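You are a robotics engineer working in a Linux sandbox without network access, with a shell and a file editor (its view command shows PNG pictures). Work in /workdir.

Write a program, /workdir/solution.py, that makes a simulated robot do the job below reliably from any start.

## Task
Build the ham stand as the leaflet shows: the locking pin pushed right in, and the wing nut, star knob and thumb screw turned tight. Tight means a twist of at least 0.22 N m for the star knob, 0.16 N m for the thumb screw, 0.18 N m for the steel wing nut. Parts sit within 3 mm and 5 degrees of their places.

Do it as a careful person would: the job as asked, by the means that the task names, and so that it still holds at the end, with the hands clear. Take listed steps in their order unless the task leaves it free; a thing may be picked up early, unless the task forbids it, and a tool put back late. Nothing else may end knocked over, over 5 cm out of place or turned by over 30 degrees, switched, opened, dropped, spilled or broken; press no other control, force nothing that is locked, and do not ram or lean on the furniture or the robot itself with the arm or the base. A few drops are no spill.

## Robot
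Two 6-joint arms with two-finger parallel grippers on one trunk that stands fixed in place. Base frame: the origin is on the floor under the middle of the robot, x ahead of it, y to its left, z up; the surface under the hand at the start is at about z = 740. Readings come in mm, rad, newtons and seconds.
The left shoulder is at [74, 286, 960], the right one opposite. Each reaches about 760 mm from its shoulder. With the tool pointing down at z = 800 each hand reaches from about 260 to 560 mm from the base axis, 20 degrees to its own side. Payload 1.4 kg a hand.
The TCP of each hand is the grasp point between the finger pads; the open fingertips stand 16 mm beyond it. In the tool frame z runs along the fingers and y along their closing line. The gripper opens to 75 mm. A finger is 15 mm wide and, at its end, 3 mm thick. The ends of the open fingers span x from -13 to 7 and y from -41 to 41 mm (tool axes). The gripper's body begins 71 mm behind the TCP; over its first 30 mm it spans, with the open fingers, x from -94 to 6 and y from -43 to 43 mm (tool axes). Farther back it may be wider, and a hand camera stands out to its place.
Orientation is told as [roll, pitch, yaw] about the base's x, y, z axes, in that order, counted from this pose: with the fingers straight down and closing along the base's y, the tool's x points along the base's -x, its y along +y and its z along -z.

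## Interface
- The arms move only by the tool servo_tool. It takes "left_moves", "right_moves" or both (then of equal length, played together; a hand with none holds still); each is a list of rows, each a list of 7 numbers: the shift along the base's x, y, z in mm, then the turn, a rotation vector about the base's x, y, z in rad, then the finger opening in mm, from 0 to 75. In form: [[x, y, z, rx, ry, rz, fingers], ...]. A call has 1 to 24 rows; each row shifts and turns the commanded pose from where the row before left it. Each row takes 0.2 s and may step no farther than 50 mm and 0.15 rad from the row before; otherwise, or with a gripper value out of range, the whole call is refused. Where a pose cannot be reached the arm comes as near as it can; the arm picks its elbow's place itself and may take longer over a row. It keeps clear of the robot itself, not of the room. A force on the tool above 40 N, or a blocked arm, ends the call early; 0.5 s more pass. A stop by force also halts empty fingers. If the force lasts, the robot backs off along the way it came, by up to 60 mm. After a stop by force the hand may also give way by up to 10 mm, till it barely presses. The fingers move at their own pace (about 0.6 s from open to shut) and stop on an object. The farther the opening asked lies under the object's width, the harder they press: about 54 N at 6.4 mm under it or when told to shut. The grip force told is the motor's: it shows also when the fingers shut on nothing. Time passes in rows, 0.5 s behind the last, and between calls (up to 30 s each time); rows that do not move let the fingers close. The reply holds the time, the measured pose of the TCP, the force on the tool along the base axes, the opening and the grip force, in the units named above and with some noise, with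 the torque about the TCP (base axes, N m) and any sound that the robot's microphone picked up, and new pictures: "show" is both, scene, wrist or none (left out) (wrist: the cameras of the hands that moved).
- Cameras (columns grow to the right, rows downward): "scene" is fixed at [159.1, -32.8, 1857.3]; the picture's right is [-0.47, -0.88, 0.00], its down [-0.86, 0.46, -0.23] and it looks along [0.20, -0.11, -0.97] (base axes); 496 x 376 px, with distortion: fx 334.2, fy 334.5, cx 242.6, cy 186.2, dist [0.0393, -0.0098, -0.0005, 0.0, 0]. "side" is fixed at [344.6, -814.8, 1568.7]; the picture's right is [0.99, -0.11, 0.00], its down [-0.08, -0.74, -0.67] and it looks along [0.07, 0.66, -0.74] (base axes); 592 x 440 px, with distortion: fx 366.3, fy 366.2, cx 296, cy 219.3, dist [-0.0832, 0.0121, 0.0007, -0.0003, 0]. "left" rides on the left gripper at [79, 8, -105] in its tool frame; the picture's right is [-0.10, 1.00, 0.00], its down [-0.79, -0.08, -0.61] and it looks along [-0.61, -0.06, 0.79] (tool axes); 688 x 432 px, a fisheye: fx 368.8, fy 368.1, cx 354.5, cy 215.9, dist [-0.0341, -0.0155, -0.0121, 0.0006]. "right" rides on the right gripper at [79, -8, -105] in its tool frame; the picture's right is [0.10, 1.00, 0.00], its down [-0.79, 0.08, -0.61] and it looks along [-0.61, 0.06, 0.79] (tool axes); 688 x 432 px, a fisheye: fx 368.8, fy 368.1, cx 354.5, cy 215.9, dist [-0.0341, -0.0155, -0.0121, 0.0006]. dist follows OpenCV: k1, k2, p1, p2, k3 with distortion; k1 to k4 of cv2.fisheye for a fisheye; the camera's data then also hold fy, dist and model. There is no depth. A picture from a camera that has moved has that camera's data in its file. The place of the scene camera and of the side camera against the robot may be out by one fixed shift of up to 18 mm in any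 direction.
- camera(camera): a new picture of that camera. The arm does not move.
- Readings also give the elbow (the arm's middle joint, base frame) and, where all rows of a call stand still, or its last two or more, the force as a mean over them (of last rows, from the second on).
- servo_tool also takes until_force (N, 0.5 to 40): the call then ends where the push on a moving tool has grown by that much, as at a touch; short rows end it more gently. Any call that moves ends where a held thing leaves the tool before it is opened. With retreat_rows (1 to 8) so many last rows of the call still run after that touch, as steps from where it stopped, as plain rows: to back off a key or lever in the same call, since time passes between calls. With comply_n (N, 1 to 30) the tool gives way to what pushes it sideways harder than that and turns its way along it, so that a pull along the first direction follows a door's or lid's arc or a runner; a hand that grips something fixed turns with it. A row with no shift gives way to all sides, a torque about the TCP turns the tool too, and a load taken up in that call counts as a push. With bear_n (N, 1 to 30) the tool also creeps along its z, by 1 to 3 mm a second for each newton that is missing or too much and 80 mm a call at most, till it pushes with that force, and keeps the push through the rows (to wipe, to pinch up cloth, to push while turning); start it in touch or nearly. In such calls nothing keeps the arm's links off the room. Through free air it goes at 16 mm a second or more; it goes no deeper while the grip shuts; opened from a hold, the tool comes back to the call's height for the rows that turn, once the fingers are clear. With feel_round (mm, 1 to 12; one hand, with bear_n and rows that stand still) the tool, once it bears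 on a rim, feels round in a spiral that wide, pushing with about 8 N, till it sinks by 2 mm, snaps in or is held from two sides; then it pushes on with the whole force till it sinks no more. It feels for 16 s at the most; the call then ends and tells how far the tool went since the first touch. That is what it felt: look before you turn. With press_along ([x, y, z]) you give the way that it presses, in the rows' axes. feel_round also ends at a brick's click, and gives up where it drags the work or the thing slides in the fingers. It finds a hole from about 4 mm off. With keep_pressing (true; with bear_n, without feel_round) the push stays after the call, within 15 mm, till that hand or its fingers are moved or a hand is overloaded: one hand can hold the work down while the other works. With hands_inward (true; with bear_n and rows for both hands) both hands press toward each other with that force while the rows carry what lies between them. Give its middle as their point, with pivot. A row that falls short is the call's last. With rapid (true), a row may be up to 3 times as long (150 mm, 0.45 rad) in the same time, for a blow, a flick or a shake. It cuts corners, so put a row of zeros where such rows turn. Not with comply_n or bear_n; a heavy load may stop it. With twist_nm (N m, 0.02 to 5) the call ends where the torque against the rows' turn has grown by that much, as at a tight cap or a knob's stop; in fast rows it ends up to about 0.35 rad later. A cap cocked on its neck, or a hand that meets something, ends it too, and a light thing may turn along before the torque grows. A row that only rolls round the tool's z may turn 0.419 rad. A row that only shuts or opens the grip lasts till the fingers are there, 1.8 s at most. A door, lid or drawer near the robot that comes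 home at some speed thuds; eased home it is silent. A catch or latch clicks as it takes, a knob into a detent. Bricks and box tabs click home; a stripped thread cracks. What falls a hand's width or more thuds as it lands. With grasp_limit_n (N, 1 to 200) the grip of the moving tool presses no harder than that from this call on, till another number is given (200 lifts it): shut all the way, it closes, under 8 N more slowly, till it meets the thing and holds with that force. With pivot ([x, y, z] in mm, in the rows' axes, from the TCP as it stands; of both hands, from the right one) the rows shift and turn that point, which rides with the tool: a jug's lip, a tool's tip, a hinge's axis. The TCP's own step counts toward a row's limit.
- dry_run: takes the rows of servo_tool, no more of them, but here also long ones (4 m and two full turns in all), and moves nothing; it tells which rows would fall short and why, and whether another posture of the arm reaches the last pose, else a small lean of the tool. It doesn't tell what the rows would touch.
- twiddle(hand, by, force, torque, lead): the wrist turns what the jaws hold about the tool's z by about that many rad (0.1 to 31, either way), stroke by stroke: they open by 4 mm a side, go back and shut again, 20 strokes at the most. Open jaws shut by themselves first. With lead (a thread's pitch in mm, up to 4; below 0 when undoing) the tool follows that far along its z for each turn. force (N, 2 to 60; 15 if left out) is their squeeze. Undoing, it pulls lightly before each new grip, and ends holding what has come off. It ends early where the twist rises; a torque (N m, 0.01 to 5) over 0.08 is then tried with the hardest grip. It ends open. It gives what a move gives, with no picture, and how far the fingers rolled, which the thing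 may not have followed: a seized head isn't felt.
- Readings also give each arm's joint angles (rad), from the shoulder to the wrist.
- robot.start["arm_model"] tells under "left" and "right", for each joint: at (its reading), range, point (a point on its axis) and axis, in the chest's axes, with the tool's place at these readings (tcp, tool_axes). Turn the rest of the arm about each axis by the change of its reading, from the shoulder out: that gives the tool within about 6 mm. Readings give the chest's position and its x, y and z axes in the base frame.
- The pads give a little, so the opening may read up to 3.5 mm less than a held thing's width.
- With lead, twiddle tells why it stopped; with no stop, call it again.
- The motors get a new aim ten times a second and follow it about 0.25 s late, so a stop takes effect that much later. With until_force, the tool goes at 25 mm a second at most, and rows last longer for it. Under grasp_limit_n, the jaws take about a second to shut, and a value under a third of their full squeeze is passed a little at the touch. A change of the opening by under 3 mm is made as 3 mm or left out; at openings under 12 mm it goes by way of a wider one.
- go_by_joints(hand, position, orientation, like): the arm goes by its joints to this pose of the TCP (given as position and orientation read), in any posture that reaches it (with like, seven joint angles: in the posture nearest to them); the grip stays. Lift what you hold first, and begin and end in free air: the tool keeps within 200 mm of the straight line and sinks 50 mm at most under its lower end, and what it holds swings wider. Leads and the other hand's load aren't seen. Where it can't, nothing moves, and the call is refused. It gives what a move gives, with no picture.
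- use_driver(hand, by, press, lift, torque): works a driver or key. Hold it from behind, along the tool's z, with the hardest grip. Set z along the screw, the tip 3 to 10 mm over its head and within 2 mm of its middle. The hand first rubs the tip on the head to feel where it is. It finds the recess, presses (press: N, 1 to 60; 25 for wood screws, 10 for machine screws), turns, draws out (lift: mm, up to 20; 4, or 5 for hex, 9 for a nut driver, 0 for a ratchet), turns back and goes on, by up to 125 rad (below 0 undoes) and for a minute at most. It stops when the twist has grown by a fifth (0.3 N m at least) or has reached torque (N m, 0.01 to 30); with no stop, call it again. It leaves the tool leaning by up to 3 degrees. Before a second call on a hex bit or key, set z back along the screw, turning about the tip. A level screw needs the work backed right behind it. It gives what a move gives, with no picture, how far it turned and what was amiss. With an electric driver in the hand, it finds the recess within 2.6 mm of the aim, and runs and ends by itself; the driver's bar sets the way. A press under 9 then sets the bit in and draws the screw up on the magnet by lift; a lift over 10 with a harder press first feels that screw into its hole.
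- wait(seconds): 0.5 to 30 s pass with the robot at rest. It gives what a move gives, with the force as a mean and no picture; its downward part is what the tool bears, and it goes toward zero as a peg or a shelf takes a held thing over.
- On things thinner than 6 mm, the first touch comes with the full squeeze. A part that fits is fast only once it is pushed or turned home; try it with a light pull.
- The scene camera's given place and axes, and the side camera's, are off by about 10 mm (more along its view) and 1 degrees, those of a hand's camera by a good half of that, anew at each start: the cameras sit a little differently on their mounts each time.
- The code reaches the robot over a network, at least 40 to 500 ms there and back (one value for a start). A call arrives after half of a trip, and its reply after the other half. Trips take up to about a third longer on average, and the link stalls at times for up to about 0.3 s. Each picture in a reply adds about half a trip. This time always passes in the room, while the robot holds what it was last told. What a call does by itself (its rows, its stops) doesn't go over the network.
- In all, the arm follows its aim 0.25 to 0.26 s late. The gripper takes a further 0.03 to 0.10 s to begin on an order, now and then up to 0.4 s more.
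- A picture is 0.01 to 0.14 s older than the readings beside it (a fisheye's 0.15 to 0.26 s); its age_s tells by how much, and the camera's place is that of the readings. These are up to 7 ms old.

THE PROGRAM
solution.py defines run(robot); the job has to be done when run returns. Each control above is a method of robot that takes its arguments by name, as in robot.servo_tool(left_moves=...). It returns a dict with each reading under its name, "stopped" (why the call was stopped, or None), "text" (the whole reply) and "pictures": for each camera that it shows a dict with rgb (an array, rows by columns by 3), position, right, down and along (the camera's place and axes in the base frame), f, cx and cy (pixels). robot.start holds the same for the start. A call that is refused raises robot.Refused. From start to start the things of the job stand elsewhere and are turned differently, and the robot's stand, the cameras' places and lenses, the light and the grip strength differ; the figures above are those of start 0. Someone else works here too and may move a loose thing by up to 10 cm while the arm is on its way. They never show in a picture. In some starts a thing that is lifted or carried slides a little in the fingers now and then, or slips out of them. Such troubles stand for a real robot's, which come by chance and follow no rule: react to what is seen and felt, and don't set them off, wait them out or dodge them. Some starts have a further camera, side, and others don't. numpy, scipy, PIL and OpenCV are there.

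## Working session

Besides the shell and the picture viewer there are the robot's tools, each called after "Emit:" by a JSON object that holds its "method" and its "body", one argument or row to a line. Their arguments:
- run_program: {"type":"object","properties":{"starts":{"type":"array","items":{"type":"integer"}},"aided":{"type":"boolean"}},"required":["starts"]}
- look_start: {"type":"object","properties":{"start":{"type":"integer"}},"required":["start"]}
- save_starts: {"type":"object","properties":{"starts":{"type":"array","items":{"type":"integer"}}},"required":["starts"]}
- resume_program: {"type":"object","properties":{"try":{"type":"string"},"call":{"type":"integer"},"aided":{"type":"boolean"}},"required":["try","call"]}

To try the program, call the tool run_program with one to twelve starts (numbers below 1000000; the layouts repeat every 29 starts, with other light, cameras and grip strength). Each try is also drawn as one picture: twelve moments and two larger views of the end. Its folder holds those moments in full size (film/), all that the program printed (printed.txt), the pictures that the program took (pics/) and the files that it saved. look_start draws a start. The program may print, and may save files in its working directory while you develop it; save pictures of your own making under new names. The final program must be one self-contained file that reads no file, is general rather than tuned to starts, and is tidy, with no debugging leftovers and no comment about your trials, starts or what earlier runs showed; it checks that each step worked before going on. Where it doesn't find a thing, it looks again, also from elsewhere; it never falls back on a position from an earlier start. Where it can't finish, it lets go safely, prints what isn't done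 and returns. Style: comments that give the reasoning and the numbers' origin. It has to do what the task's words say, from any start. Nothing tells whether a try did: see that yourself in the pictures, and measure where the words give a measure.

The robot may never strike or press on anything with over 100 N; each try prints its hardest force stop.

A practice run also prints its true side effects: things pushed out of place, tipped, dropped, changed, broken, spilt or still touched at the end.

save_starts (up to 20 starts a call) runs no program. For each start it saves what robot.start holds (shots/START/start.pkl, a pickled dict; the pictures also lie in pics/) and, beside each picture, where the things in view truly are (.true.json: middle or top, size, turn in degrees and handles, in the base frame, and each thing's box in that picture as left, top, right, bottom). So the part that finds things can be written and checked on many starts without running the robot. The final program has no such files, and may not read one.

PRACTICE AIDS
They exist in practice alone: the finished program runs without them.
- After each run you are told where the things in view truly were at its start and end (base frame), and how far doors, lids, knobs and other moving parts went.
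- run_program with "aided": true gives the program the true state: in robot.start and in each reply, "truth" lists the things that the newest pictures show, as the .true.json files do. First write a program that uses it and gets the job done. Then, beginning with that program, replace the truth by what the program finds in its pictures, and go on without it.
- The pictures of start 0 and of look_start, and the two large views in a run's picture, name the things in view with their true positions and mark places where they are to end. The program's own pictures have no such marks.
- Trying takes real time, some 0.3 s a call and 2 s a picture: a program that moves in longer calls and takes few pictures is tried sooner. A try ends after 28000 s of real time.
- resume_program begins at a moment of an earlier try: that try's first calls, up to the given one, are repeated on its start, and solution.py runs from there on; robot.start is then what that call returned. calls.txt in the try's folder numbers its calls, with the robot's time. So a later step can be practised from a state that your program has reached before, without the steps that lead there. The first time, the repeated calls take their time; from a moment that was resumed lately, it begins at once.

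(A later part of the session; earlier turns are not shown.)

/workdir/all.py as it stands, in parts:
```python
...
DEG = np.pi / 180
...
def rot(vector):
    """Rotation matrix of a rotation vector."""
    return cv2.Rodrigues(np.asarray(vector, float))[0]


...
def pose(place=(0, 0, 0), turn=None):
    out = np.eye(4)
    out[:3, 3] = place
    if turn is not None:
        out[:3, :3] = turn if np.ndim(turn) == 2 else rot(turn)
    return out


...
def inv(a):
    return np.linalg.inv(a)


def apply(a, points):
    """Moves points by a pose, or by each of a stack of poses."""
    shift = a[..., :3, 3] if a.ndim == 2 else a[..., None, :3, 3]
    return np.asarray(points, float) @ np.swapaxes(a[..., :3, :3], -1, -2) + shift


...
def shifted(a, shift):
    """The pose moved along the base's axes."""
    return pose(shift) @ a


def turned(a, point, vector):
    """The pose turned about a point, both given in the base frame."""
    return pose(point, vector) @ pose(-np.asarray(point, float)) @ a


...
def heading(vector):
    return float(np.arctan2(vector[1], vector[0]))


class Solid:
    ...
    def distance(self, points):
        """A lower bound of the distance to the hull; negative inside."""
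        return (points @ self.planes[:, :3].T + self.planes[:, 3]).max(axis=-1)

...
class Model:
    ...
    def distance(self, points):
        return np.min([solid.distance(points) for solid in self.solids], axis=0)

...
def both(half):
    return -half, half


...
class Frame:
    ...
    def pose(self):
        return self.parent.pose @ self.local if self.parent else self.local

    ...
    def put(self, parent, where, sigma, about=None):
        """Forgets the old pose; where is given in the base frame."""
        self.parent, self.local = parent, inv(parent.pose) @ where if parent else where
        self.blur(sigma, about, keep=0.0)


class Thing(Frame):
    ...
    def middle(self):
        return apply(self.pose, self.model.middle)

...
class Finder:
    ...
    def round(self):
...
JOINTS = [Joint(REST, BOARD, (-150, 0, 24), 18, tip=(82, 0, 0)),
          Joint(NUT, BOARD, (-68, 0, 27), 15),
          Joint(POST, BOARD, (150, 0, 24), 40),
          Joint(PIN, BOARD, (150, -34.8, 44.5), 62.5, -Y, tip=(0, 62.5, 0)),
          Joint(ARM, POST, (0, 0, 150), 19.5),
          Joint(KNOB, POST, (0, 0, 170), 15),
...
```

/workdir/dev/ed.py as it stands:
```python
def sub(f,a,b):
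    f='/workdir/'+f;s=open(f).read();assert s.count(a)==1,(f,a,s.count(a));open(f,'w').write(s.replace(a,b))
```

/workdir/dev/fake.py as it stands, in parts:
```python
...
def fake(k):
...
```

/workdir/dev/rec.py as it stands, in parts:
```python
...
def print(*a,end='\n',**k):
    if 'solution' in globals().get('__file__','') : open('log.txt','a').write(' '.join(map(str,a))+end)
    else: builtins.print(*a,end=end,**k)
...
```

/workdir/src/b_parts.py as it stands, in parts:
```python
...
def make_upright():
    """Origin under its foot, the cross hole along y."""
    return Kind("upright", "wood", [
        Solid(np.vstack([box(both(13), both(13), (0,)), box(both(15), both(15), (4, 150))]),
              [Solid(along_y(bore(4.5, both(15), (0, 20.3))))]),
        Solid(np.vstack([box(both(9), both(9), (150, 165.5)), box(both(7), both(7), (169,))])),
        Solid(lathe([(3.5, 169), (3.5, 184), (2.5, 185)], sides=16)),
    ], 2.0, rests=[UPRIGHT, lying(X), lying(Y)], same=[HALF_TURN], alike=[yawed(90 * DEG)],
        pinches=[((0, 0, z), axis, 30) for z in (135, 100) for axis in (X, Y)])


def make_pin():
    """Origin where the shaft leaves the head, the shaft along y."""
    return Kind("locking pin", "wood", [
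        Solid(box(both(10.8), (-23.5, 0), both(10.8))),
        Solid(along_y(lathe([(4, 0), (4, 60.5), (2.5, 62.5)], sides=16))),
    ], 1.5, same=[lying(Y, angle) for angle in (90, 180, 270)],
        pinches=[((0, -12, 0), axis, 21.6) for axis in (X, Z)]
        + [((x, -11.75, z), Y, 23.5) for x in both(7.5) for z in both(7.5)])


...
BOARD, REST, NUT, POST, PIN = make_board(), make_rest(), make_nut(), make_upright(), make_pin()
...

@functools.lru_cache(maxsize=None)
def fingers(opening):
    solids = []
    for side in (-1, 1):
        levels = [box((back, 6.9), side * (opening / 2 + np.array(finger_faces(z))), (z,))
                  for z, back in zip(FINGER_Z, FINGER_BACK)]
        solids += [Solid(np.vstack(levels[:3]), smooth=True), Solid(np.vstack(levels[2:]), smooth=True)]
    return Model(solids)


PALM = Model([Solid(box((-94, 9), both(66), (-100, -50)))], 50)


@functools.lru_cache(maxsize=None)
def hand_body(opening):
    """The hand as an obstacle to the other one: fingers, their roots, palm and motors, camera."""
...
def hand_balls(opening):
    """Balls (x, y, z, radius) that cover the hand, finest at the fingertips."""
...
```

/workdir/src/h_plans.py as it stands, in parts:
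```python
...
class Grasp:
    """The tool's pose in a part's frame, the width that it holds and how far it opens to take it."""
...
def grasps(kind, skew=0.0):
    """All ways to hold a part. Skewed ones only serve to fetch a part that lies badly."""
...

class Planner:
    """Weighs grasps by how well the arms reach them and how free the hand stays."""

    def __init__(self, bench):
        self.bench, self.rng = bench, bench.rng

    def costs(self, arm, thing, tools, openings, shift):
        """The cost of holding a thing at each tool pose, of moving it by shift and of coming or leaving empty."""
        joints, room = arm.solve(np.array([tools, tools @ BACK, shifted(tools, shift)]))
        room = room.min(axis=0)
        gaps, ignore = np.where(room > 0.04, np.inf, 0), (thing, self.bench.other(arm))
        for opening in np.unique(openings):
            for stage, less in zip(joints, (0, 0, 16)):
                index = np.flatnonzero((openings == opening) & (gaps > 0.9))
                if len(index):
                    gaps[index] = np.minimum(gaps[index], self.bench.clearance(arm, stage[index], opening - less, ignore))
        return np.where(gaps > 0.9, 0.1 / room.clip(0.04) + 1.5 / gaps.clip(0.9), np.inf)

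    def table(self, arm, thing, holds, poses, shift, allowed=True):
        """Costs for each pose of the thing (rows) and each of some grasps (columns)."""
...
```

```bash
cd /workdir; cat src/i_hands.py src/j_fitting.py src/k_threads.py; cat dev/m6.py dev/m8.py dev/m9.py
```

```text
# ------------------------------------------------------------------ taking and putting

class Hands:
    """Takes, carries and sets down parts, looking before each step."""

    def __init__(self, finder):
        self.finder, self.bench = finder, finder.bench
        self.planner = Planner(self.bench)

    def go(self, arm, tool, opening=None):
        joints, room = arm.solve(tool)
        if room < 0.01:
            raise Trouble(f"the {arm.name} arm does not reach")
        self.bench.travel(arm, joints, opening)

    def watch(self, arm, *things):
        """Looks at what the hand holds and at some more things; tells whether these were in their places."""
        view = arm.look()
        if arm.held:
            self.check_grip(arm, view)
        return self.bench.scan(arm, view, things)

    def check_grip(self, arm, view):
        """A held part may have slid or swung between the pads, or be gone."""
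        thing, pads = arm.held, arm.pose @ pose(8 * Z)
        if arm.opening < arm.grip.width - 4 or arm.opening < 0.3:
            arm.held = None
            thing.put(self.bench.table, thing.pose, np.full(6, 1.0))
            raise Trouble(f"the {thing.kind.name} has left the hand")
        for spread in (1, 5):
            thing.blur(spread * np.array([0.8, 0.03, 0.8, 0.004, 0.04, 0.004]), pads)
            if self.bench.observe(arm, view, thing):
                return

    def close_on(self, arm, thing, grasp):
        self.go(arm, thing.pose @ grasp.tool @ BACK, grasp.opening)
        for back, within in ((16, 2), (0, 1)):
            if not self.watch(arm, thing):
                raise Trouble(f"the {thing.kind.name} is not where it was")
            arm.settle(thing.pose @ grasp.tool @ pose(-back * Z), within, grasp.depth * Z)
        arm.clasp(0)
        arm.grip = grasp
        if not -4 < arm.opening - grasp.width < 2.5 + 30 * grasp.skew:
            raise Trouble(f"the grip on the {thing.kind.name} is {arm.opening} mm wide")

    def take(self, arm, thing, grasp):
        self.close_on(arm, thing, grasp)
        # The pads centre the part and square it to themselves.
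        sigma = np.array([1, 0.3, 1, 0.02, 0.04, 0.02]) + grasp.skew * np.array([3, 3, 3, 0.5, 0.5, 0.5])
        thing.put(arm, arm.pose @ inv(grasp.tool), sigma, arm.pose @ pose(grasp.depth * Z))
        arm.held = thing
        arm.friction.blur(20)
        giver = self.bench.other(arm)
        if giver.held is thing:
            self.let_go(giver)
            self.finder.park(giver)
        else:
            arm.follow(arm.line(shifted(arm.pose, LIFT), 6))
        self.watch(arm)

    def let_go(self, arm):
        """Opens the hand at ease and draws it back along its fingers."""
        arm.relax()
        arm.clasp(arm.grip.opening)
        arm.held = None
        arm.friction.blur(20)
        arm.follow(arm.line(arm.pose @ BACK, 5))

    def set_down(self, arm, spot):
        thing, table = arm.held, self.bench.table
        local = inv(table.pose) @ spot

        def tool(height):
            return shifted(table.pose @ local, height * Z) @ inv(thing.local)
        self.go(arm, tool(LIFT[2]))
        self.watch(arm, *self.landmarks(arm))
        arm.settle(tool(8), 1.5)
        arm.follow(arm.line(tool(-3), 2), free=False)
        thing.lay(table.pose @ local, 3, 4 / thing.model.radius)
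        self.let_go(arm)
        self.watch(arm, thing)

    def landmarks(self, arm):
        return [self.bench.things[BOARD]]

    def fetch(self, thing, ends):
        """Gets a thing into a hand with a grasp that does for its goal; gives that hand."""
        for _ in range(4):
            arm, grasp, where, taken = self.planner.choose(thing, ends)
            self.finder.park(self.bench.other(arm))
            self.take(arm, thing, grasp)
            if where is None:
                return arm
            if taken:
                self.go(arm, where @ inv(thing.local))
                self.watch(arm)
                self.take(self.bench.other(arm), thing, taken)
                return self.bench.other(arm)
            self.set_down(arm, where)
        raise Trouble(f"the {thing.kind.name} does not get into a good grip")


# ------------------------------------------------------------------ fitting

class Joint:
    """Where a part belongs on its host.

    seat is its pose there, out the way out, stroke how far out it first
    meets the host, and tip the point of it that does.
    """

    def __init__(self, kind, host, seat, stroke, out=Z, tip=(0, 0, 0)):
        self.kind, self.host, self.seat, self.stroke, self.out, self.tip = kind, host, pose(seat), stroke, out, np.array(tip)


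JOINTS = [Joint(REST, BOARD, (-150, 0, 24), 18, tip=(82, 0, 0)),
          Joint(NUT, BOARD, (-68, 0, 27), 15),
          Joint(POST, BOARD, (150, 0, 24), 40),
          Joint(PIN, BOARD, (150, -34.8, 44.5), 62.5, -Y, tip=(0, 62.5, 0)),
          Joint(ARM, POST, (0, 0, 150), 19.5),
          Joint(KNOB, POST, (0, 0, 170), 15),
          Joint(RING, ARM, (-80, 0, 20), 19, tip=(0, 0, -19)),
          Joint(SCREW, RING, (0, 0, 48), 38)]


class Fitting:
    """Puts one part onto its host."""

    def __init__(self, hands, joint):
        self.hands, self.finder, self.bench, self.joint = hands, hands.finder, hands.bench, joint
        self.thing, self.host = self.bench.things[joint.kind], self.bench.things[joint.host]
        self.arm, self.helper, self.turn = None, None, np.eye(4)

    @property
    def out(self):
        return self.host.pose[:3, :3] @ self.joint.out

    def place(self, height, turn=None):
        return self.host.pose @ shifted(self.joint.seat, height * self.joint.out) @ (self.turn if turn is None else turn)

    def tool(self, height):
        return self.place(height) @ inv(self.thing.local)

    def offset(self):
        """How far the part's tip is out of its seat, and how far aside."""
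        miss = apply(self.thing.pose, self.joint.tip) - apply(self.place(0), self.joint.tip)
        return miss @ self.out, norm(np.cross(miss, self.out))

    def bring(self):
        """Fetches the part and holds it over its place."""
        joint, planner, holds = self.joint, self.hands.planner, grasps(self.joint.kind)
        seats = [self.place(0, turn) for turn in joint.kind.same]
        tables = {arm: planner.table(arm, self.thing, holds, seats, self.out * (joint.stroke + 20)) for arm in self.bench.arms}
        self.arm = self.hands.fetch(self.thing, {arm: costs.min(axis=0) for arm, costs in tables.items()})
        self.turn = joint.kind.same[tables[self.arm][:, holds.index(self.arm.grip)].argmin()]
        self.hands.go(self.arm, self.tool(joint.stroke + 20))

    def call_helper(self):
        """The other hand's camera looks on from the side."""
        helper, mouth = self.bench.other(self.arm), apply(self.place(self.joint.stroke), self.joint.tip)
        points = np.vstack([apply(self.thing.pose, self.joint.kind.skin), apply(self.host.pose, self.joint.host.skin)])
        points = points[np.linalg.norm(points - mouth, axis=1) < 60]
        cost, joints = self.finder.viewpoints(helper, points, [self.arm.camera.pose[:3, 3]], 30 * DEG, (self.thing, self.host), 45)
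        self.helper = None
        if joints is not None:
            with contextlib.suppress(Trouble):
                self.bench.travel(helper, joints, 0)
                self.helper = helper

    def watch(self):
        self.hands.watch(self.arm, self.host)
        if self.helper:
            self.hands.watch(self.helper, self.host, self.thing)

    def aim(self, gap, within):
        self.arm.settle(self.tool(self.joint.stroke + gap), within, apply(self.thing.local, self.joint.tip), self.out)

    def enter(self, depth):
        """Gets the part's tip at least so deep onto its host."""
        arm, stroke = self.arm, self.joint.stroke
        for attempt in range(7):
            self.aim(8, 2)
            self.watch()
            self.aim(3, 0.8)
            # The arm is soft: 6 mm too far press with about 2 N.
            arm.wiggle(self.tool(stroke + 2), -(depth + 6) * self.out, 2 + 0.4 * attempt)
            self.watch()
            height, aside = self.offset()
            print('enter', attempt, round(height - stroke, 1), round(aside, 1))
            if height < stroke - depth and aside < 2.5:
                return
            arm.follow(arm.line(self.tool(stroke + 8), 3))
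        raise Trouble(f"the {self.joint.kind.name} does not go on")

    def sink(self, lowest=0.0):
        """Leads the part on to its seat, backing off a little where it catches."""
        caught = 0
        while caught < 5:
            height = self.offset()[0]
            aim = max(height - 12, lowest - 4)
            self.arm.wiggle(self.tool(height + bool(caught)), (aim - height) * self.out, 1 + 0.5 * caught)
            if aim < lowest or self.offset()[0] > aim + 4:
                self.watch()
                print('sink', caught, np.round(self.offset(), 1))
                if self.offset()[0] < lowest + 2.2:
                    return
                caught += self.offset()[0] > height - 2
        raise Trouble(f"the {self.joint.kind.name} does not go home")

    def release(self, height=0.0):
        self.arm.relax()
        self.thing.put(self.host, self.place(height), [0.4, 0.4, 0.4, 0.008, 0.008, 0.008])
        self.hands.let_go(self.arm)
        self.watch_free()

    def watch_free(self):
        for arm in filter(None, (self.arm, self.helper)):
            self.hands.watch(arm, self.host, self.thing)


# ------------------------------------------------------------------ threads

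class Screwing:
    """Turns a part down its thread, stroke by stroke. Its angle counts from its host's x; it falls as the part tightens."""

    STEP = 5 * DEG

    def __init__(self, fitting):
        self.fitting, self.bench, self.thing = fitting, fitting.bench, fitting.thing
        kind = self.thing.kind
        # Grips from above or aside on the part's widest level, which leave the open fingers free to go round it.
        self.holds = [grasp for grasp in grasps(kind) if grasp.depth == 5 and grasp.tool[2, 2] < 0.01
                      and abs(apply(grasp.tool, 5 * Z)[2] - kind.pinches[0][0][2]) < 1]
        self.opening = round(2 * np.hypot(*kind.skin.T[:2]).max() + 14)

    def state(self):
        """The part's height and angle."""
        local = inv(self.fitting.place(0, np.eye(4))) @ self.thing.pose
        return local[2, 3], heading(local[:3, 0])

    def tool(self, height, angle, grasp):
        return self.fitting.place(height, yawed(angle)) @ grasp.tool

    def runs(self, arm):
        """For each grip, how far the arm can turn the part from where it is."""
        height, angle = self.state()
        tools, runs = np.array([grasp.tool for grasp in self.holds]), np.zeros(len(self.holds))
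        going = np.arange(len(self.holds))
        for turn in np.arange(0, 215 * DEG, self.STEP):
            joints, room = arm.solve(self.fitting.place(height, yawed(angle - turn)) @ tools[going])
            going, joints = going[room > 0.06], joints[room > 0.06]
            if len(going):
                going = going[self.bench.clearance(arm, joints, self.opening, (self.thing, self.bench.other(arm))) > 2]
            if not len(going):
                break
            runs[going] = turn
        return runs
@guarded
def run(robot):
    B=Bench(robot);F=Finder(B);H=Hands(F)
    F.survey(F.calibrate());print(versus(B,robot.truth));check(H,'survey');spy(B,False)
    for k in (0,1):
        J=JOINTS[k];W=Fitting(H,J);W.bring();W.call_helper();check(W,f'hover{k}')
        if k==1: break
        W.enter(2.5);W.sink();W.release();print('free',tilt_err(W.thing.pose,W.place(0)),tr(robot,J.kind));check(H,f'done{k}')

@guarded
def run(robot):
    W=resume(robot,'033_start3','end1');B=W.bench;spy(B,False);arm=W.arm;H=W.hands
    S=Screwing(W);S.opening=S.holds[0].opening;th=W.thing
    h,a=S.state();th.put(W.host,W.place(3.0,yawed(a)),[.05,.05,.1,.002,.002,.05])
    def rep(tag):
        r=robot.last;t=robot.truth['steel wing nut']
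        print(tag,len(robot.log)-1+robot.base,'F',arm.force,'T',r[arm.name+'_torque'],'lag',np.round((arm.command-arm.motors)*1000),'op',arm.opening,(r['stopped'] or '')[:30],[l for l in r['text'].splitlines() if 'sound' in l or 'hear' in l])
    for n in range(10):
        r=S.runs(arm);k=np.argmax(np.minimum(r,190*DEG)+.5*np.array([-g.tool[2,2] for g in S.holds]));g=S.holds[k]
        H.close_on(arm,th,g);h,a=S.state();print('stroke',n,'run',round(r[k]/DEG),'lean',round(np.arccos(-g.tool[2,2])/DEG),'h',round(h,2),'a',round(a/DEG))
        check(W,f'shut{n}')
        start=arm.pose;c=th.pose[:3,3];t=0;tight=0
        while t<r[k]-.1:
            ts=np.arange(.1,r[k],.1) if n<4 else [t+(.025 if tight else .1)]
            st=arm.follow(arm.through([shifted(turned(start,c,-u*W.out),-u/2/np.pi*W.out) for u in ts]),free=False);t=ts[-1]
            got=(-rotvec(arm.pose[:3,:3]@start[:3,:3].T)@W.out+1)%(2*np.pi)-1
            if n<4 or t-got>.02 or tight: rep(f'  t {t:.3f} got {got:.3f}')
            tight+=t-got>.03
            if t-got>.25 or tight>40: break
        th.put(W.host,W.place(h-got/2/np.pi,yawed(a-got)),[.05,.05,.1,.002,.002,.1])
        H.let_go(arm)
        if tight: break
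    H.watch(arm,W.host,th);print('  after',np.round(S.state()[0],2),round(wrap(S.state()[1]-a+got)/DEG,1),tr(robot,NUT),robot.last['text'][-300:])
    print(robot.truth['steel wing nut']);check(W,'end1')

@guarded
def run(robot):
    H=resume(robot,'038_start3','pin');B=H.bench;spy(B,False);F=H.finder
    J=JOINTS[3]
    W=Fitting(H,J);W.bring();W.call_helper();arm=W.arm;print(W.arm.name,W.helper and W.helper.name,W.arm.grip.tool.round(2));check(W,'hover3')
    W.enter(4);check(W,'in3')
    def rep(tag):
        k=W.offset();W.watch();print(tag,len(robot.log)-1,np.round(k,1),np.round(W.offset(),1),tilt_err(W.thing.pose,W.place(0))[3:],arm.force,tr(robot,PIN),robot.truth['stand board']['centre'],robot.truth['stand board']['yaw'])
    for i in range(7):
        h=W.offset()[0];arm.wiggle(W.tool(h),-12*W.out,1);print(arm.force);rep('sink')
    check(W,'end3')
```

```bash
cd /workdir; cat dev/rec.py dev/tools.py dev/show.py dev/notes.py dev/fake.py dev/env.py dev/ed.py dev/p4.py dev/p5.py
```

```text
# ======================= dev only
class Recorder:
    base=0
    def __init__(s,robot):
        s.robot=robot;s.start=robot.start;s.Refused=robot.Refused;s.log=[('start',{},s.strip(robot.start))];s.truth={};s.take(robot.start);s.t0=time.time();s.spent=0
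    def take(s,r):
        for t in r.get('truth',[]): s.truth[t['name']]=t
    def strip(s,r):
        r=dict(r);r['pictures']={k:{**v,'rgb':cv2.imencode('.png',np.asarray(v['rgb']))[1]} for k,v in (r.get('pictures') or {}).items() if k in('left','right')};return r
    def __getattr__(s,name):
        def call(**kw):
            t=time.time();r=getattr(s.robot,name)(**kw);s.spent+=time.time()-t;s.take(r);s.log.append((name,kw,s.strip(r)));s.last=r
            if r.get('stopped'): print(f'  [{len(s.log)-1}] STOP',r['stopped'][:150])
            return r
        return call
    def save(s):
        pickle.dump(s.log,open('rec.pkl','wb'));pickle.dump(NOTES,open('notes.pkl','wb'));print(f'calls {len(s.log)} pics {sum(l[0]=="camera" for l in s.log)} real {time.time()-s.t0:.0f} robot {s.spent:.0f} clock {s.log[-1][2].get("clock")}')
class EndOfLog(BaseException): pass
class Replay:
    Refused=RuntimeError
    def __init__(s,run):
        s.all=pickle.load(open(glob.glob(f'/workdir/runs/{run}/rec.pkl')[0],'rb'));s.log=s.all[:1];s.truth={};s.start=s.undo(s.all[0][2])
    def undo(s,r):
        for t in r.get('truth',[]): s.truth[t['name']]=t
        r=dict(r);r['pictures']={k:{**v,'rgb':cv2.imdecode(v['rgb'],-1)} for k,v in r['pictures'].items()};return r
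    def __getattr__(s,name):
        def call(**kw):
            if len(s.log)>=len(s.all) or s.all[len(s.log)][0]!=name: print('log ends/differs at',len(s.log),name);raise EndOfLog
            s.log.append(s.all[len(s.log)]);s.last=s.undo(s.log[-1][2]);return s.last
        return call
    def save(s): pass
TRUE_NAMES={'board':'stand board','wing nut':'steel wing nut','holder':'pine holder'}
def versus(B,truth):
    "belief against truth after taking out the common shift and turn"
    P=[(t,truth[TRUE_NAMES.get(t.kind.name,t.kind.name)]) for t in B.things.values() if TRUE_NAMES.get(t.kind.name,t.kind.name) in truth]
    a=np.array([t.middle[0]+1j*t.middle[1] for t,_ in P]);b=np.array([u['centre'][0]+1j*u['centre'][1] for _,u in P]);w=np.array([t.kind is not LEAFLET for t,_ in P])*1.
    for _ in range(8):
        ca,cb=w@a/w.sum(),w@b/w.sum();r=w@((b-cb)*np.conj(a-ca));r/=abs(r)+1e-9;d=(a-ca)*r+cb-b;w=1/(1+abs(d)**2/4)
    return ' | '.join(f"{t.kind.name[-5:]} {e.real:.0f},{e.imag:.0f},{t.middle[2]-u['centre'][2]:.0f} {wrap((heading(t.pose[:3,0])+np.angle(r))/DEG-u['yaw'],{'star knob':60,'upright':180,'leaflet':180}.get(t.kind.name,360)):.0f}" for (t,u),e in zip(P,d))+f' n={len(B.things)}'
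NOTES=[]
def spy(B,verbose=True):
    o=Bench.fit;robot=B.left.robot
    def fit(arm,view,thing,screens=None,turn=np.eye(4)):
        f=o(B,arm,view,thing,screens,turn);m=thing.model.middle;d=norm(apply(from_twist(f.twist),m)-m)
        txt=f'{arm.name[0]}{len(robot.log)-1}:{thing.kind.name[-4:]} {f.support:.2f}/{f.count:.0f}/{f.surprise:.0f} d{d:.1f}/{norm(f.twist[3:])/DEG:.1f}'
        NOTES.append((len(robot.log)-1,arm.name,thing.kind.name,f.seen,txt,inv(arm.camera.local),arm.opening))
        if verbose: print('   ',txt)
        return f
    B.fit=fit
_vi=View.__init__
def _vi2(s,p): _vi(s,p);s.picture=p
View.__init__=_vi2
def save_shots(F,shots,truth):
    for s in shots: s.png={**s.view.picture,'rgb':cv2.imencode('.png',s.view.rgb)[1]}
    dump((F,shots,truth),'shots.pkl')
def load_shots(run,robot=None):
    F,shots,truth=load(glob.glob(f'/workdir/runs/{run}/shots.pkl')[0],robot)
    for s in shots: s.view=View({**s.png,'rgb':cv2.imdecode(s.png['rgb'],-1)})
    return F,shots,truth
def tilt_err(a,b): return np.round(np.r_[(a[:3,3]-b[:3,3]),rotvec(a[:3,:3]@b[:3,:3].T)/DEG],1)
def check(obj,tag):
    robot=obj.bench.left.robot;obj.ckcall=len(robot.log)-1+robot.base;dump(obj,f'ck_{tag}.pkl');print('== ck',tag,'call',obj.ckcall)
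def tr(robot,kind):
    t=robot.truth.get(TRUE_NAMES.get(kind.name,kind.name));b=robot.truth['stand board']
    return t and f"{kind.name} in board {apply(inv(yawed(b['yaw']*DEG,(*b['centre'][:2],740))),t['centre']).round(1)} yaw {wrap(t['yaw']-b['yaw'],360):.0f} tilt {t['tilt']} foot {t['foot_top_z']}"
def all_kinds(): return {k.name:k for k in globals().values() if isinstance(k,Kind)}
class _P(pickle.Pickler):
    def persistent_id(s,o):
        if isinstance(o,Kind): return ('kind',o.name)
        if isinstance(o,Model):
            for k in all_kinds().values():
                if k.model is o: return ('model',k.name)
        if isinstance(o,(Recorder,Replay)): return ('robot',0)
        if isinstance(o,type) and globals().get(o.__name__) is o and o.__module__==Kind.__module__: return ('class',o.__name__)
    def reducer_override(s,o):
        c=type(o)
        if globals().get(c.__name__) is c and c.__module__==Kind.__module__ and not isinstance(o,type):
            return (object.__new__,(c,),{k:v for k,v in o.__dict__.items() if k not in('reply','fit','last','view','shots')})
        return NotImplemented
class _U(pickle.Unpickler):
    def persistent_load(s,p):
        return {'kind':lambda:all_kinds()[p[1]],'model':lambda:all_kinds()[p[1]].model,'robot':lambda:s.robot,'class':lambda:globals()[p[1]]}[p[0]]()
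def dump(obj,path):
    with open(path,'wb') as f: _P(f).dump(obj)
def load(path,robot):
    with open(path,'rb') as f:
        u=_U(f);u.robot=robot;return u.load()

import builtins,traceback
_lines=[]
def print(*a,end='\n',**k):
    if 'solution' in globals().get('__file__','') : open('log.txt','a').write(' '.join(map(str,a))+end)
    else: builtins.print(*a,end=end,**k)
def resume(robot,run,tag):
    F=load(f'/workdir/runs/{run}/ck_{tag}.pkl',robot);robot.base=F.__dict__.get('ckcall',0)
    for a in F.bench.arms: a.__dict__.setdefault('adrift',np.zeros(6,bool))
    return F
def guarded(f):
    def run(robot):
        robot=Recorder(robot)
        try: f(robot)
        except Exception as e: print(' < '.join(f'{t.name}:{t.lineno}' for t in traceback.extract_tb(e.__traceback__)[::-1]),repr(e));builtins.print('EXC',traceback.format_exc().splitlines()[-1][:100])
        finally: robot.save()
    return run
import glob,pickle,json,sys,time,os
np.set_printoptions(precision=3,suppress=True,linewidth=200)
def overlay(view,items,z=2,crop=None,pad=15,gam=0.75,flip=True,size=None,label='',thin=1):
    """items: (model, seen, others)"""
    P=[Edges(view,m,s,o,2).pixels[::thin] for m,s,o in items]
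    A=np.vstack(P+[np.zeros((0,2))])
    if crop is None:
        if len(A)==0: crop=(0,0,688,432)
        else: crop=(*np.maximum(A.min(0)-pad,0).astype(int),*np.minimum(A.max(0)+pad,view.size).astype(int))
    x0,y0,x1,y1=crop
    if size: z=min(size[0]/(x1-x0),size[1]/(y1-y0))
    m=cv2.resize(view.rgb[y0:y1,x0:x1],None,fx=z,fy=z,interpolation=cv2.INTER_CUBIC)
    m=(255*(m/255.)**gam).astype(np.uint8)
    for k,p in enumerate(P):
        for u,v in (p-[x0,y0]+0.5)*z-0.5:
            cv2.circle(m,(int(u*8),int(v*8)),5,[(255,0,0),(0,0,255),(255,0,255),(0,255,255),(255,255,0)][k%5],-1,cv2.LINE_AA,3)
    if flip: m=np.ascontiguousarray(m[::-1,::-1])
    cv2.putText(m,str(label),(3,14),0,0.5,(255,255,0))
    return m
def rectify(view,S,xr,yr,z=8,grid=5,label=''):
    "plane z=0 of the frame S (in camera)"
    u,v=np.meshgrid(np.arange(xr[0],xr[1],1/z),np.arange(yr[1],yr[0],-1/z))
    px=view.project(apply(S,np.dstack([u,v,0*u]))).astype(np.float32)
    m=cv2.remap(view.rgb,px[...,0],px[...,1],cv2.INTER_CUBIC);m=(255*(m/255.)**.7).astype(np.uint8)
    for x in range(int(np.ceil(xr[0]/grid))*grid,xr[1],grid):
        for y in range(int(np.ceil(yr[0]/grid))*grid,yr[1],grid):
            cv2.circle(m,(int((x-xr[0])*z),int((yr[1]-y)*z)),1,(255,0,0) if x==0 or y==0 else (0,0,255),-1)
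    cv2.putText(m,str(label),(3,14),0,0.5,(255,255,0));return m
# show.py RUN [kind] call... : overlays of the fits at these calls
from env import *
run=glob.glob(f'/workdir/runs/{sys.argv[1]}*')[0];log=pickle.load(open(run+'/rec.pkl','rb'));N=pickle.load(open(run+'/notes.pkl','rb'));K=all_kinds();out=[]
args=sys.argv[2:];focus=None;cols=3;size=(480,400);pad=25;thin=1
while args and not args[0].isdigit():
    a=args.pop(0)
    if a=='big': cols=2;size=(720,560)
    elif a=='full': focus='full';cols=2;size=(688,432)
    elif a.startswith('pad'): pad=int(a[3:])
    elif a=='raw': thin=10**6
    else: focus=a
for c in map(int,args):
    notes={n[2]:n for n in N if n[0]==c}
    for name,p in log[c][2]['pictures'].items():
        v=View({**p,'rgb':cv2.imdecode(p['rgb'],-1)});items=[]
        for n in notes.values():
            items.append((K[n[2]].model,n[3],[(fingers(round(n[6]*2)/2),n[5],.5)]+[(K[o[2]].model,o[3],-.3) for o in notes.values() if o is not n]))
        crop=(0,0,688,432) if focus=='full' or not items else None
        for n,it in zip(notes.values(),items):
            if focus and focus in n[2]:
                A=Edges(v,*it,2).pixels
                if len(A): crop=(*np.maximum(A.min(0)-pad,0).astype(int),*np.minimum(A.max(0)+pad,v.size).astype(int))
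        out.append(overlay(v,items,crop=crop,size=size,thin=thin,label=f'{c} '+' '.join(n[4].split(':')[1].split(' d')[0] for n in notes.values())))
sheet(out,min(cols,len(out)))
import pickle,glob,sys
for r in sorted(glob.glob(f'/workdir/runs/{sys.argv[1]}*/notes.pkl')):
    a,b=(int(sys.argv[2]),int(sys.argv[3])) if len(sys.argv)>2 else (0,1e9)
    print(r[14:-10],' | '.join(n[4] for n in pickle.load(open(r,'rb')) if '0.00/0' not in n[4] and a<=n[0]<=b))
from env import *
def truth_of(k):
    T={}
    for f in glob.glob(f'/workdir/shots/{k}/pics/*.true.json')+glob.glob(f'/workdir/shots/{k}/*.true.json'):
        d=json.load(open(f));d=d if isinstance(d,list) else d.get('things',d)
        for t in d: T[t['name']]=t
    return T
def fake(k):
    R=Replay('013_start0');Bench.find_mount=lambda *a:None;B=Bench(R);T=truth_of(k);B.floor=TABLE;B.area=np.array([[200,-700],[930,540]])
    for kind in (BOARD,REST,NUT,POST,PIN,ARM,KNOB,RING,SCREW,HOLDER,LEAFLET):
        t=T.get(TRUE_NAMES.get(kind.name,kind.name))
        if not t: continue
        P=yawed(t['yaw']*DEG+(np.pi if kind is LEAFLET else 0))@(lying(X) if t['tilt']>45 and kind is not LEAFLET else np.eye(4))
        P=shifted(P,np.r_[t['centre'][:2],0]-apply(P,kind.model.middle)*(1,1,0))
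        P=shifted(P,Z*(t['foot_top_z'][0]-apply(P,kind.model.corners)[:,2].min()+(6 if kind is BOARD else 0)))
        B.add(kind).lay(P,1,.01)
    return B
GOALS=[(REST,BOARD,pose((-150,0,24)),Z*35),(NUT,BOARD,pose((-68,0,41)),Z*20),(POST,BOARD,pose((150,0,29)),Z*50),(PIN,BOARD,pose((150,-34.8,46)),-Y*75),
 (ARM,POST,pose((0,0,150)),Z*50),(KNOB,POST,pose((0,0,184)),Z*20),(RING,ARM,pose((-80,0,20)),Z*35),(SCREW,RING,pose((0,0,85)),Z*20)]
import glob,pickle,json,sys,time,os
_src=''.join(open(f).read() for f in sorted(glob.glob('/workdir/src/*.py')))
open('/workdir/all.py','w').write(_src);exec(compile(_src,'/workdir/all.py','exec'),globals())
exec(open('/workdir/dev/tools.py').read())
sys.path.insert(0,'/workdir/dev')
from sheet import sheet
def pics(run):
    return [l for l in pickle.load(open(glob.glob(f'/workdir/runs/{run}*/log.pkl')[0],'rb')) if l[0]=='pic']
exec(open('/workdir/dev/rec.py').read())
def sub(f,a,b):
    f='/workdir/'+f;s=open(f).read();assert s.count(a)==1,(f,a,s.count(a));open(f,'w').write(s.replace(a,b))
from fake import *
Rs=Rotation.random(6000,0).as_matrix();Rs=Rs[Rs[:,2,2]<-.1]
for k in map(int,sys.argv[1:] or range(29)):
    B=fake(k);P=Planner(B);b=B.things[BOARD];line=f'{k:2d} {b.middle[:2].round()} {heading(b.pose[:3,0])/DEG:.0f}'
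    for J in JOINTS[:3]:
        th=B.things[J.kind];th.put(b,b.pose@J.seat,np.ones(6)*.01)
    J=JOINTS[3];th=B.things[PIN];out=-b.pose[:3,1]
    H=[g for g in grasps(PIN) if g.width<22 and abs(g.tool[0,1])>.9]
    for leave in (0,20,35):
        line+=f' |{leave} '
        for arm in B.arms:
            c=P.table(arm,th,H,[shifted(b.pose@J.seat,leave*out)],out*(72-leave))[0];g=H[c.argmin()]
            line+=f'{arm.name[0]}{c.min():.1f}({np.arctan2(g.tool[1,2],-g.tool[2,2])/DEG:.0f}) ' if c.min()<99 else ''
    # pushes
    th.put(b,b.pose@J.seat,np.ones(6)*.01);T=np.tile(np.eye(4),(len(Rs),1,1));T[:,:3,:3]=Rs;T[:,:3,3]=(0,-27,0)-Rs@(2,0,14)
    balls=hand_balls(0);ok=np.array([(PIN.model.gap(apply(t,balls[:,:3]))-balls[:,3]).min()>-1 for t in T]);T=th.pose@T[ok];line+=' |push '
    for arm in B.arms:
        j,room=arm.solve(np.array([T,shifted(T,40*out)]));room=room.min(0);i=np.flatnonzero(room>.1)
        if len(i):
            c=np.minimum(*[B.clearance(arm,jj[i],0,(th,B.other(arm))) for jj in j]);i=i[c>4]
        if len(i): line+=f'{arm.name[0]}{len(i)}({np.arcsin((T[i,:3,2]@-out).max())/DEG:.0f}) '
    print(line,flush=True)
from fake import *
Rs=Rotation.random(30000,0).as_matrix();Rs=Rs[(Rs[:,2,2]<-.1)]
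ax=np.full((8,360,360,3),255,np.uint8);ax[:,::60]=200;ax[:,:,::60]=200
for k,a in zip((2,8,9,19,7,15,22,23),ax):
    B=fake(k);b=B.things[BOARD]
    for J in JOINTS[:4]:
        th=B.things[J.kind];th.put(b,b.pose@J.seat,np.ones(6)*.01)
    out=-b.pose[:3,1];T=np.tile(np.eye(4),(len(Rs),1,1));T[:,:3,:3]=Rs;T[:,:3,3]=(0,-12,0)-Rs@(0,0,9);T=th.pose@T
    for arm,col in zip(B.arms,((255,0,0),(0,0,255))):
        j,room=arm.solve(np.array([shifted(T,35*out),shifted(T,70*out)]));room=room.min(0);i=np.flatnonzero(room>.05)
        if len(i):
            c=np.minimum(*[B.clearance(arm,jj[i],30,(th,B.other(arm))) for jj in j]);i=i[c>2]
        y=Rs[i,:,1]*np.sign(Rs[i,0,1])[:,None];[cv2.circle(a,(int(180+2*u),int(180-2*v)),1,col,-1) for u,v in zip(np.arctan2(y[:,1],y[:,0])/DEG,np.arcsin(y[:,2])/DEG)]
    cv2.putText(a,f'{k} {b.middle[:2].round()}',(3,14),0,.5,(0,0,0));a[-1]=0;a[:,-1]=0
sheet(list(ax),4)
```

View /workdir/start0/pics/000_side.png

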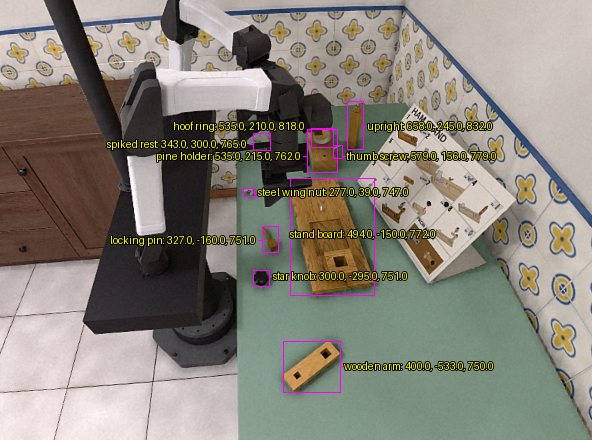

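```bash
cd /workdir; ls runs | tail -15; ls runs/039_start3; cat runs/039_start3/printed.txt | tail -20; ls shots/0 shots/0/pics; cat shots/0/pics/*side.true.json | head -80
```

```text
028_start27
028_start28
029_start13
029_start20
029_start3
030_start3
031_start3
032_start3
033_start3
034_start3
035_start3
036_start3
037_start3
038_start3
039_start3
calls.txt
film
film.png
log.txt
notes.pkl
pics
printed.txt
rec.pkl
solution.py
EXC <run_path>.Trouble: the grip on the locking pin is 0.0 mm wide
shots/0:
pics
start.pkl

shots/0/pics:
000_left.json
000_left.png
000_left.true.json
000_right.json
000_right.png
000_right.true.json
000_scene.json
000_scene.png
000_scene.true.json
000_side.json
000_side.png
000_side.true.json
{"time_s": 0.0, "things": [{"name": "stand board", "centre": [494.0, -150.0, 772.0], "size": [400.0, 160.0, 64.0], "yaw": -87.0, "tilt": 0, "foot_top_z": [740.0, 804.0], "box": [290, 178, 374, 295]}, {"name": "spiked rest", "centre": [343.0, 300.0, 765.0], "size": [130.0, 116.0, 50.0], "yaw": 115.0, "tilt": 0, "foot_top_z": [740.0, 790.0], "box": [253, 133, 270, 150]}, {"name": "upright", "centre": [658.0, 245.0, 832.0], "size": [30.0, 30.0, 185.0], "yaw": 55.0, "tilt": 0, "foot_top_z": [740.0, 925.0], "box": [347, 101, 363, 149]}, {"name": "locking pin", "centre": [327.0, -160.0, 751.0], "size": [22.0, 86.0, 22.0], "yaw": 20.0, "tilt": 0, "foot_top_z": [740.0, 762.0], "box": [262, 226, 278, 252]}, {"name": "wooden arm", "centre": [400.0, -533.0, 750.0], "size": [130.0, 40.0, 20.0], "yaw": 31.0, "tilt": 0, "foot_top_z": [740.0, 760.0], "box": [283, 341, 340, 392]}, {"name": "hoof ring", "centre": [535.0, 210.0, 818.0], "size": [22.0, 71.0, 105.0], "yaw": -90.0, "tilt": 0, "foot_top_z": [766.0, 871.0], "box": [311, 128, 333, 147]}, {"name": "steel wing nut",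 "centre": [277.0, 39.0, 747.0], "size": [36.0, 14.0, 21.0], "yaw": -40.0, "tilt": 90, "foot_top_z": [740.0, 754.0], "box": [243, 188, 254, 196]}, {"name": "star knob", "centre": [300.0, -295.0, 751.0], "size": [40.0, 35.0, 23.0], "yaw": -97.0, "tilt": 0, "foot_top_z": [740.0, 763.0], "box": [253, 270, 269, 286]}, {"name": "thumb screw", "centre": [579.0, 156.0, 779.0], "size": [34.0, 16.0, 65.0], "yaw": 29.0, "tilt": 0, "foot_top_z": [747.0, 812.0], "box": [333, 145, 342, 158]}, {"name": "pine holder", "centre": [535.0, 215.0, 762.0], "size": [190.0, 80.0, 45.0], "yaw": -90.0, "tilt": 0, "foot_top_z": [740.0, 785.0], "box": [307, 129, 337, 172]}]}
```

```bash
cd /workdir; python - <<'E'
import sys;sys.path.insert(0,'dev')
from ed import sub
sub('src/b_parts.py','''        pinches=[((0, -12, 0), axis, 21.6) for axis in (X, Z)]
        + [((x, -11.75, z), Y, 23.5) for x in both(7.5) for z in both(7.5)])''','''        pinches=[((0, -12, 0), axis, 21.6) for axis in (X, Z)])''')
sub('src/b_parts.py','for z in (135, 100) for axis in (X, Y)])','for z in (135, 100, 65) for axis in (X, Y)])')
sub('src/h_plans.py','''stage[index], opening - less, ignore))''','''stage[index], max(opening - less, 0), ignore))''')
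sub('src/h_plans.py','''class Planner:''','''@functools.lru_cache(maxsize=None)
def pokes():
    """All ways to set the shut fingertips on the end of the pin's head. The straighter, the stiffer the arm."""
    out = []
    for axes in Rotation.random(3000, 0).as_matrix():
        tool = pose((0, -23.5, 0) - axes @ (2, 0, 16), axes)
        points = apply(tool, hand_balls(0)[:, :3])
        beyond = points[(abs(points[:, [0, 2]]) < 11).all(axis=1), 1].max() + 23.5
        if axes[2, 2] < 0 and beyond < 6:
            out.append(Grasp(shifted(tool, -beyond * Y), 0, 16, cost=2 * (1 - axes[1, 2])))
            out[-1].opening = 0
    return out


class Planner:''')
E
cat > dev/p6.py <<'E'
from fake import *
print(len(pokes()))
for k in map(int,sys.argv[1:] or range(29)):
    B=fake(k);P=Planner(B);b=B.things[BOARD];print(f'{k:2d} {b.middle[:2].round()} {heading(b.pose[:3,0])/DEG:.0f}',end=' ')
    for J in JOINTS[:3]:
        th=B.things[J.kind];th.put(b,b.pose@J.seat,np.ones(6)*.01)
    J=JOINTS[3];th=B.things[PIN];H=[g for g in grasps(PIN) if abs(g.tool[0,1])>.9];b0=b.local
    def ev():
        out=-b.pose[:3,1];seat=b.pose@J.seat;r=[]
        for leave in (30,42):
            r.append(min((P.table(arm,th,H,[shifted(seat,leave*out)],out*(72-leave))[0]+[g.cost for g in H]).min() for arm in B.arms))
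        r.append(min((P.table(arm,th,pokes(),[seat],out*50)[0]+[g.cost for g in pokes()]).min() for arm in B.arms))
        return r
    r=ev();print(np.round(r,1))
    if r[0]+r[2]>4:
      for t in (-30,-24,-18,-12,-6,6,12,18,24,30):
        b.local=turned(b0,apply(b0,(-180,0,0)),t*DEG*Z);sk=apply(b.pose,BOARD.skin)
        gap,who=min((o.model.distance(apply(inv(o.pose),sk)).min(),o.kind.name) for o in B.things.values() if o is not b and o.parent is not b)
        r=ev()
        if r[1]<99: print('     ',t,np.round(r,1),round(gap),who,'xmin',sk[:,0].min().round())
E
export OMP_NUM_THREADS=1; cd dev; time python p6.py
```

```text
611
 0 [ 494. -150.] -87 [1.  1.  0.7]
 1 [565. -37.] -84 [0.9 0.9 0.5]
 2 [384. -56.] -94 [inf inf 1.5]
      6 [1.4 1.1 1.1] 25 holder xmin 316.0
      12 [1.1 1.  0.8] 17 holder xmin 315.0
      18 [1.  1.  0.6] 4 leaflet xmin 314.0
      24 [1.  0.9 0.6] -22 leaflet xmin 315.0
      30 [1.  0.9 0.6] -24 leaflet xmin 316.0
 3 [419. -87.] -89 [1.2 1.1 0.8]
 4 [510. -70.] -90 [1.  0.9 0.5]
 5 [485. -23.] -89 [1.  0.9 0.5]
 6 [410.  30.] -90 [1.3 1.  1.1]
 7 [478. -80.] 97 [inf inf inf]
      24 [1.4 1.4 1.1] 20 star knob xmin 236.0
      30 [1.1 1.1 0.8] 17 star knob xmin 207.0
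 8 [ 367. -169.] -91 [inf inf 1.7]
      12 [1.1 1.1 0.8] -22 leaflet xmin 288.0
      18 [1.  1.  0.6] -24 leaflet xmin 288.0
      24 [1.  0.9 0.6] -46 leaflet xmin 289.0
      30 [1.1 1.  0.5] -64 leaflet xmin 290.0
 9 [377.  24.] -88 [inf inf 1.3]
      6 [1. 1. 1.] 33 wooden arm xmin 289.0
      12 [1.  1.  0.7] 39 wooden arm xmin 288.0
      18 [1.  0.9 0.7] 35 wooden arm xmin 289.0
      24 [1.  0.9 0.6] 31 wooden arm xmin 290.0
      30 [0.9 0.9 0.5] 33 wooden arm xmin 292.0
10 [ 538. -127.] -92 [1.  0.9 0.5]
11 [561.  24.] -90 [0.9 0.9 0.4]
12 [475. -35.] -85 [1.  1.  0.5]
13 [483. -39.] -101 [1.  1.  0.5]
14 [ 520. -104.] -91 [1.  0.9 0.5]
15 [586. -65.] 88 [inf inf inf]
16 [460. -20.] -90 [1.  1.  0.6]
17 [508. -23.] -92 [1.  0.9 0.5]
18 [ 465. -157.] -90 [1.1 1.  0.7]
19 [ 337. -146.] -94 [inf inf  2.]
      18 [1.1 1.1 0.8] -24 leaflet xmin 267.0
      24 [1.  1.  0.7] -30 leaflet xmin 268.0
      30 [1.1 1.  0.6] -63 leaflet xmin 269.0
20 [474. -22.] -99 [1.  1.  0.6]
21 [ 484. -108.] -91 [1.  1.  0.5]
22 [427. -17.] 92 [inf inf 2.5]
      18 [1.7 1.8 1.5] 29 star knob xmin 228.0
      24 [1.2 1.1 1.3] 25 star knob xmin 195.0
      30 [1.1 1.  0.9] 22 star knob xmin 164.0
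23 [457.  -8.] 75 [inf inf inf]
24 [ 460. -139.] -87 [1.1 1.  0.7]
25 [465. -85.] -90 [1.1 1.  0.5]
26 [ 425. -153.] -92 [1.2 1.1 0.8]
27 [ 465. -112.] -90 [1.1 1.  0.5]
28 [415. -30.] -94 [1.4 1.1 1.1]
real	0m47.228s
user	0m45.196s
sys	0m1.795s
```

```bash
cd /workdir; python - <<'E'
import sys;sys.path.insert(0,'dev')
from ed import sub
sub('src/b_parts.py','''        pinches=[((0, -12, 0), axis, 21.6) for axis in (X, Z)])''','''        pinches=[((0, -12, 0), axis, 21.6) for axis in (X, Z)]
        + [((0, y, 0), rot(roll * DEG * Y) @ X, 8) for y in (10, 20) for roll in (-50, -37, -25, -12, 0, 12, 25, 37, 50)])''')
E
cat > dev/p6.py <<'E'
from fake import *
t=time.time();print(len(grasps(PIN)),time.time()-t)
for k in map(int,sys.argv[1:] or range(29)):
    B=fake(k);P=Planner(B);b=B.things[BOARD];print(f'{k:2d} {b.middle[:2].round()} {heading(b.pose[:3,0])/DEG:.0f}',end=' ')
    for J in JOINTS[:3]:
        th=B.things[J.kind];th.put(b,b.pose@J.seat,np.ones(6)*.01)
    J=JOINTS[3];th=B.things[PIN];H=[g for g in grasps(PIN) if abs(g.tool[0,1])>.5 and g.tool[2,2]<0];b0=b.local
    def ev():
        out=-b.pose[:3,1];seat=b.pose@J.seat;r=[]
        for leave in (35,45):
            c=np.array([(P.table(arm,th,H,[shifted(seat,leave*out)],out*(70-leave))[0]+[g.cost for g in H]) for arm in B.arms])
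            for roll in (0,12,25,37,50):
                m=np.array([abs(abs(g.tool[2,1])-np.sin(roll*DEG))<.05 for g in H]);r.append(c[:,m].min())
        r.append(min((P.table(arm,th,pokes(),[seat],out*50)[0]+[g.cost for g in pokes()]).min() for arm in B.arms))
        return np.array(r)
    print()
    for t in (-24,-12,0,6,12,18,24,30,40,50):
        b.local=turned(b0,apply(b0,(-180,0,0)),t*DEG*Z);sk=apply(b.pose,BOARD.skin)
        gap,who=min((o.model.distance(apply(inv(o.pose),sk)).min(),o.kind.name) for o in B.things.values() if o is not b and o.parent is not b)
        if gap<-10: continue
        r=ev()
        if r[:-1].min()<99: print('     ',t,np.round(r,1),round(gap),who,'xmin',sk[:,0].min().round())
E
export OMP_NUM_THREADS=1; cd dev; time python p6.py 2 8 9 19 7 15 22 23
```

```text
1188 4.081721305847168
 2 [384. -56.] -94 Traceback (most recent call last):
  File "/workdir/dev/p6.py", line 21, in <module>
    r=ev()
  File "/workdir/dev/p6.py", line 13, in ev
    m=np.array([abs(abs(g.tool[2,1])-np.sin(roll*DEG))<.05 for g in H]);r.append(c[:,m].min())
                                                                                 ~~~~~~~~~~^^
    return umr_minimum(a, axis, None, out, keepdims, initial, where)
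ValueError: zero-size array to reduction operation minimum which has no identity

real	0m6.210s
user	0m5.676s
sys	0m0.533s
```

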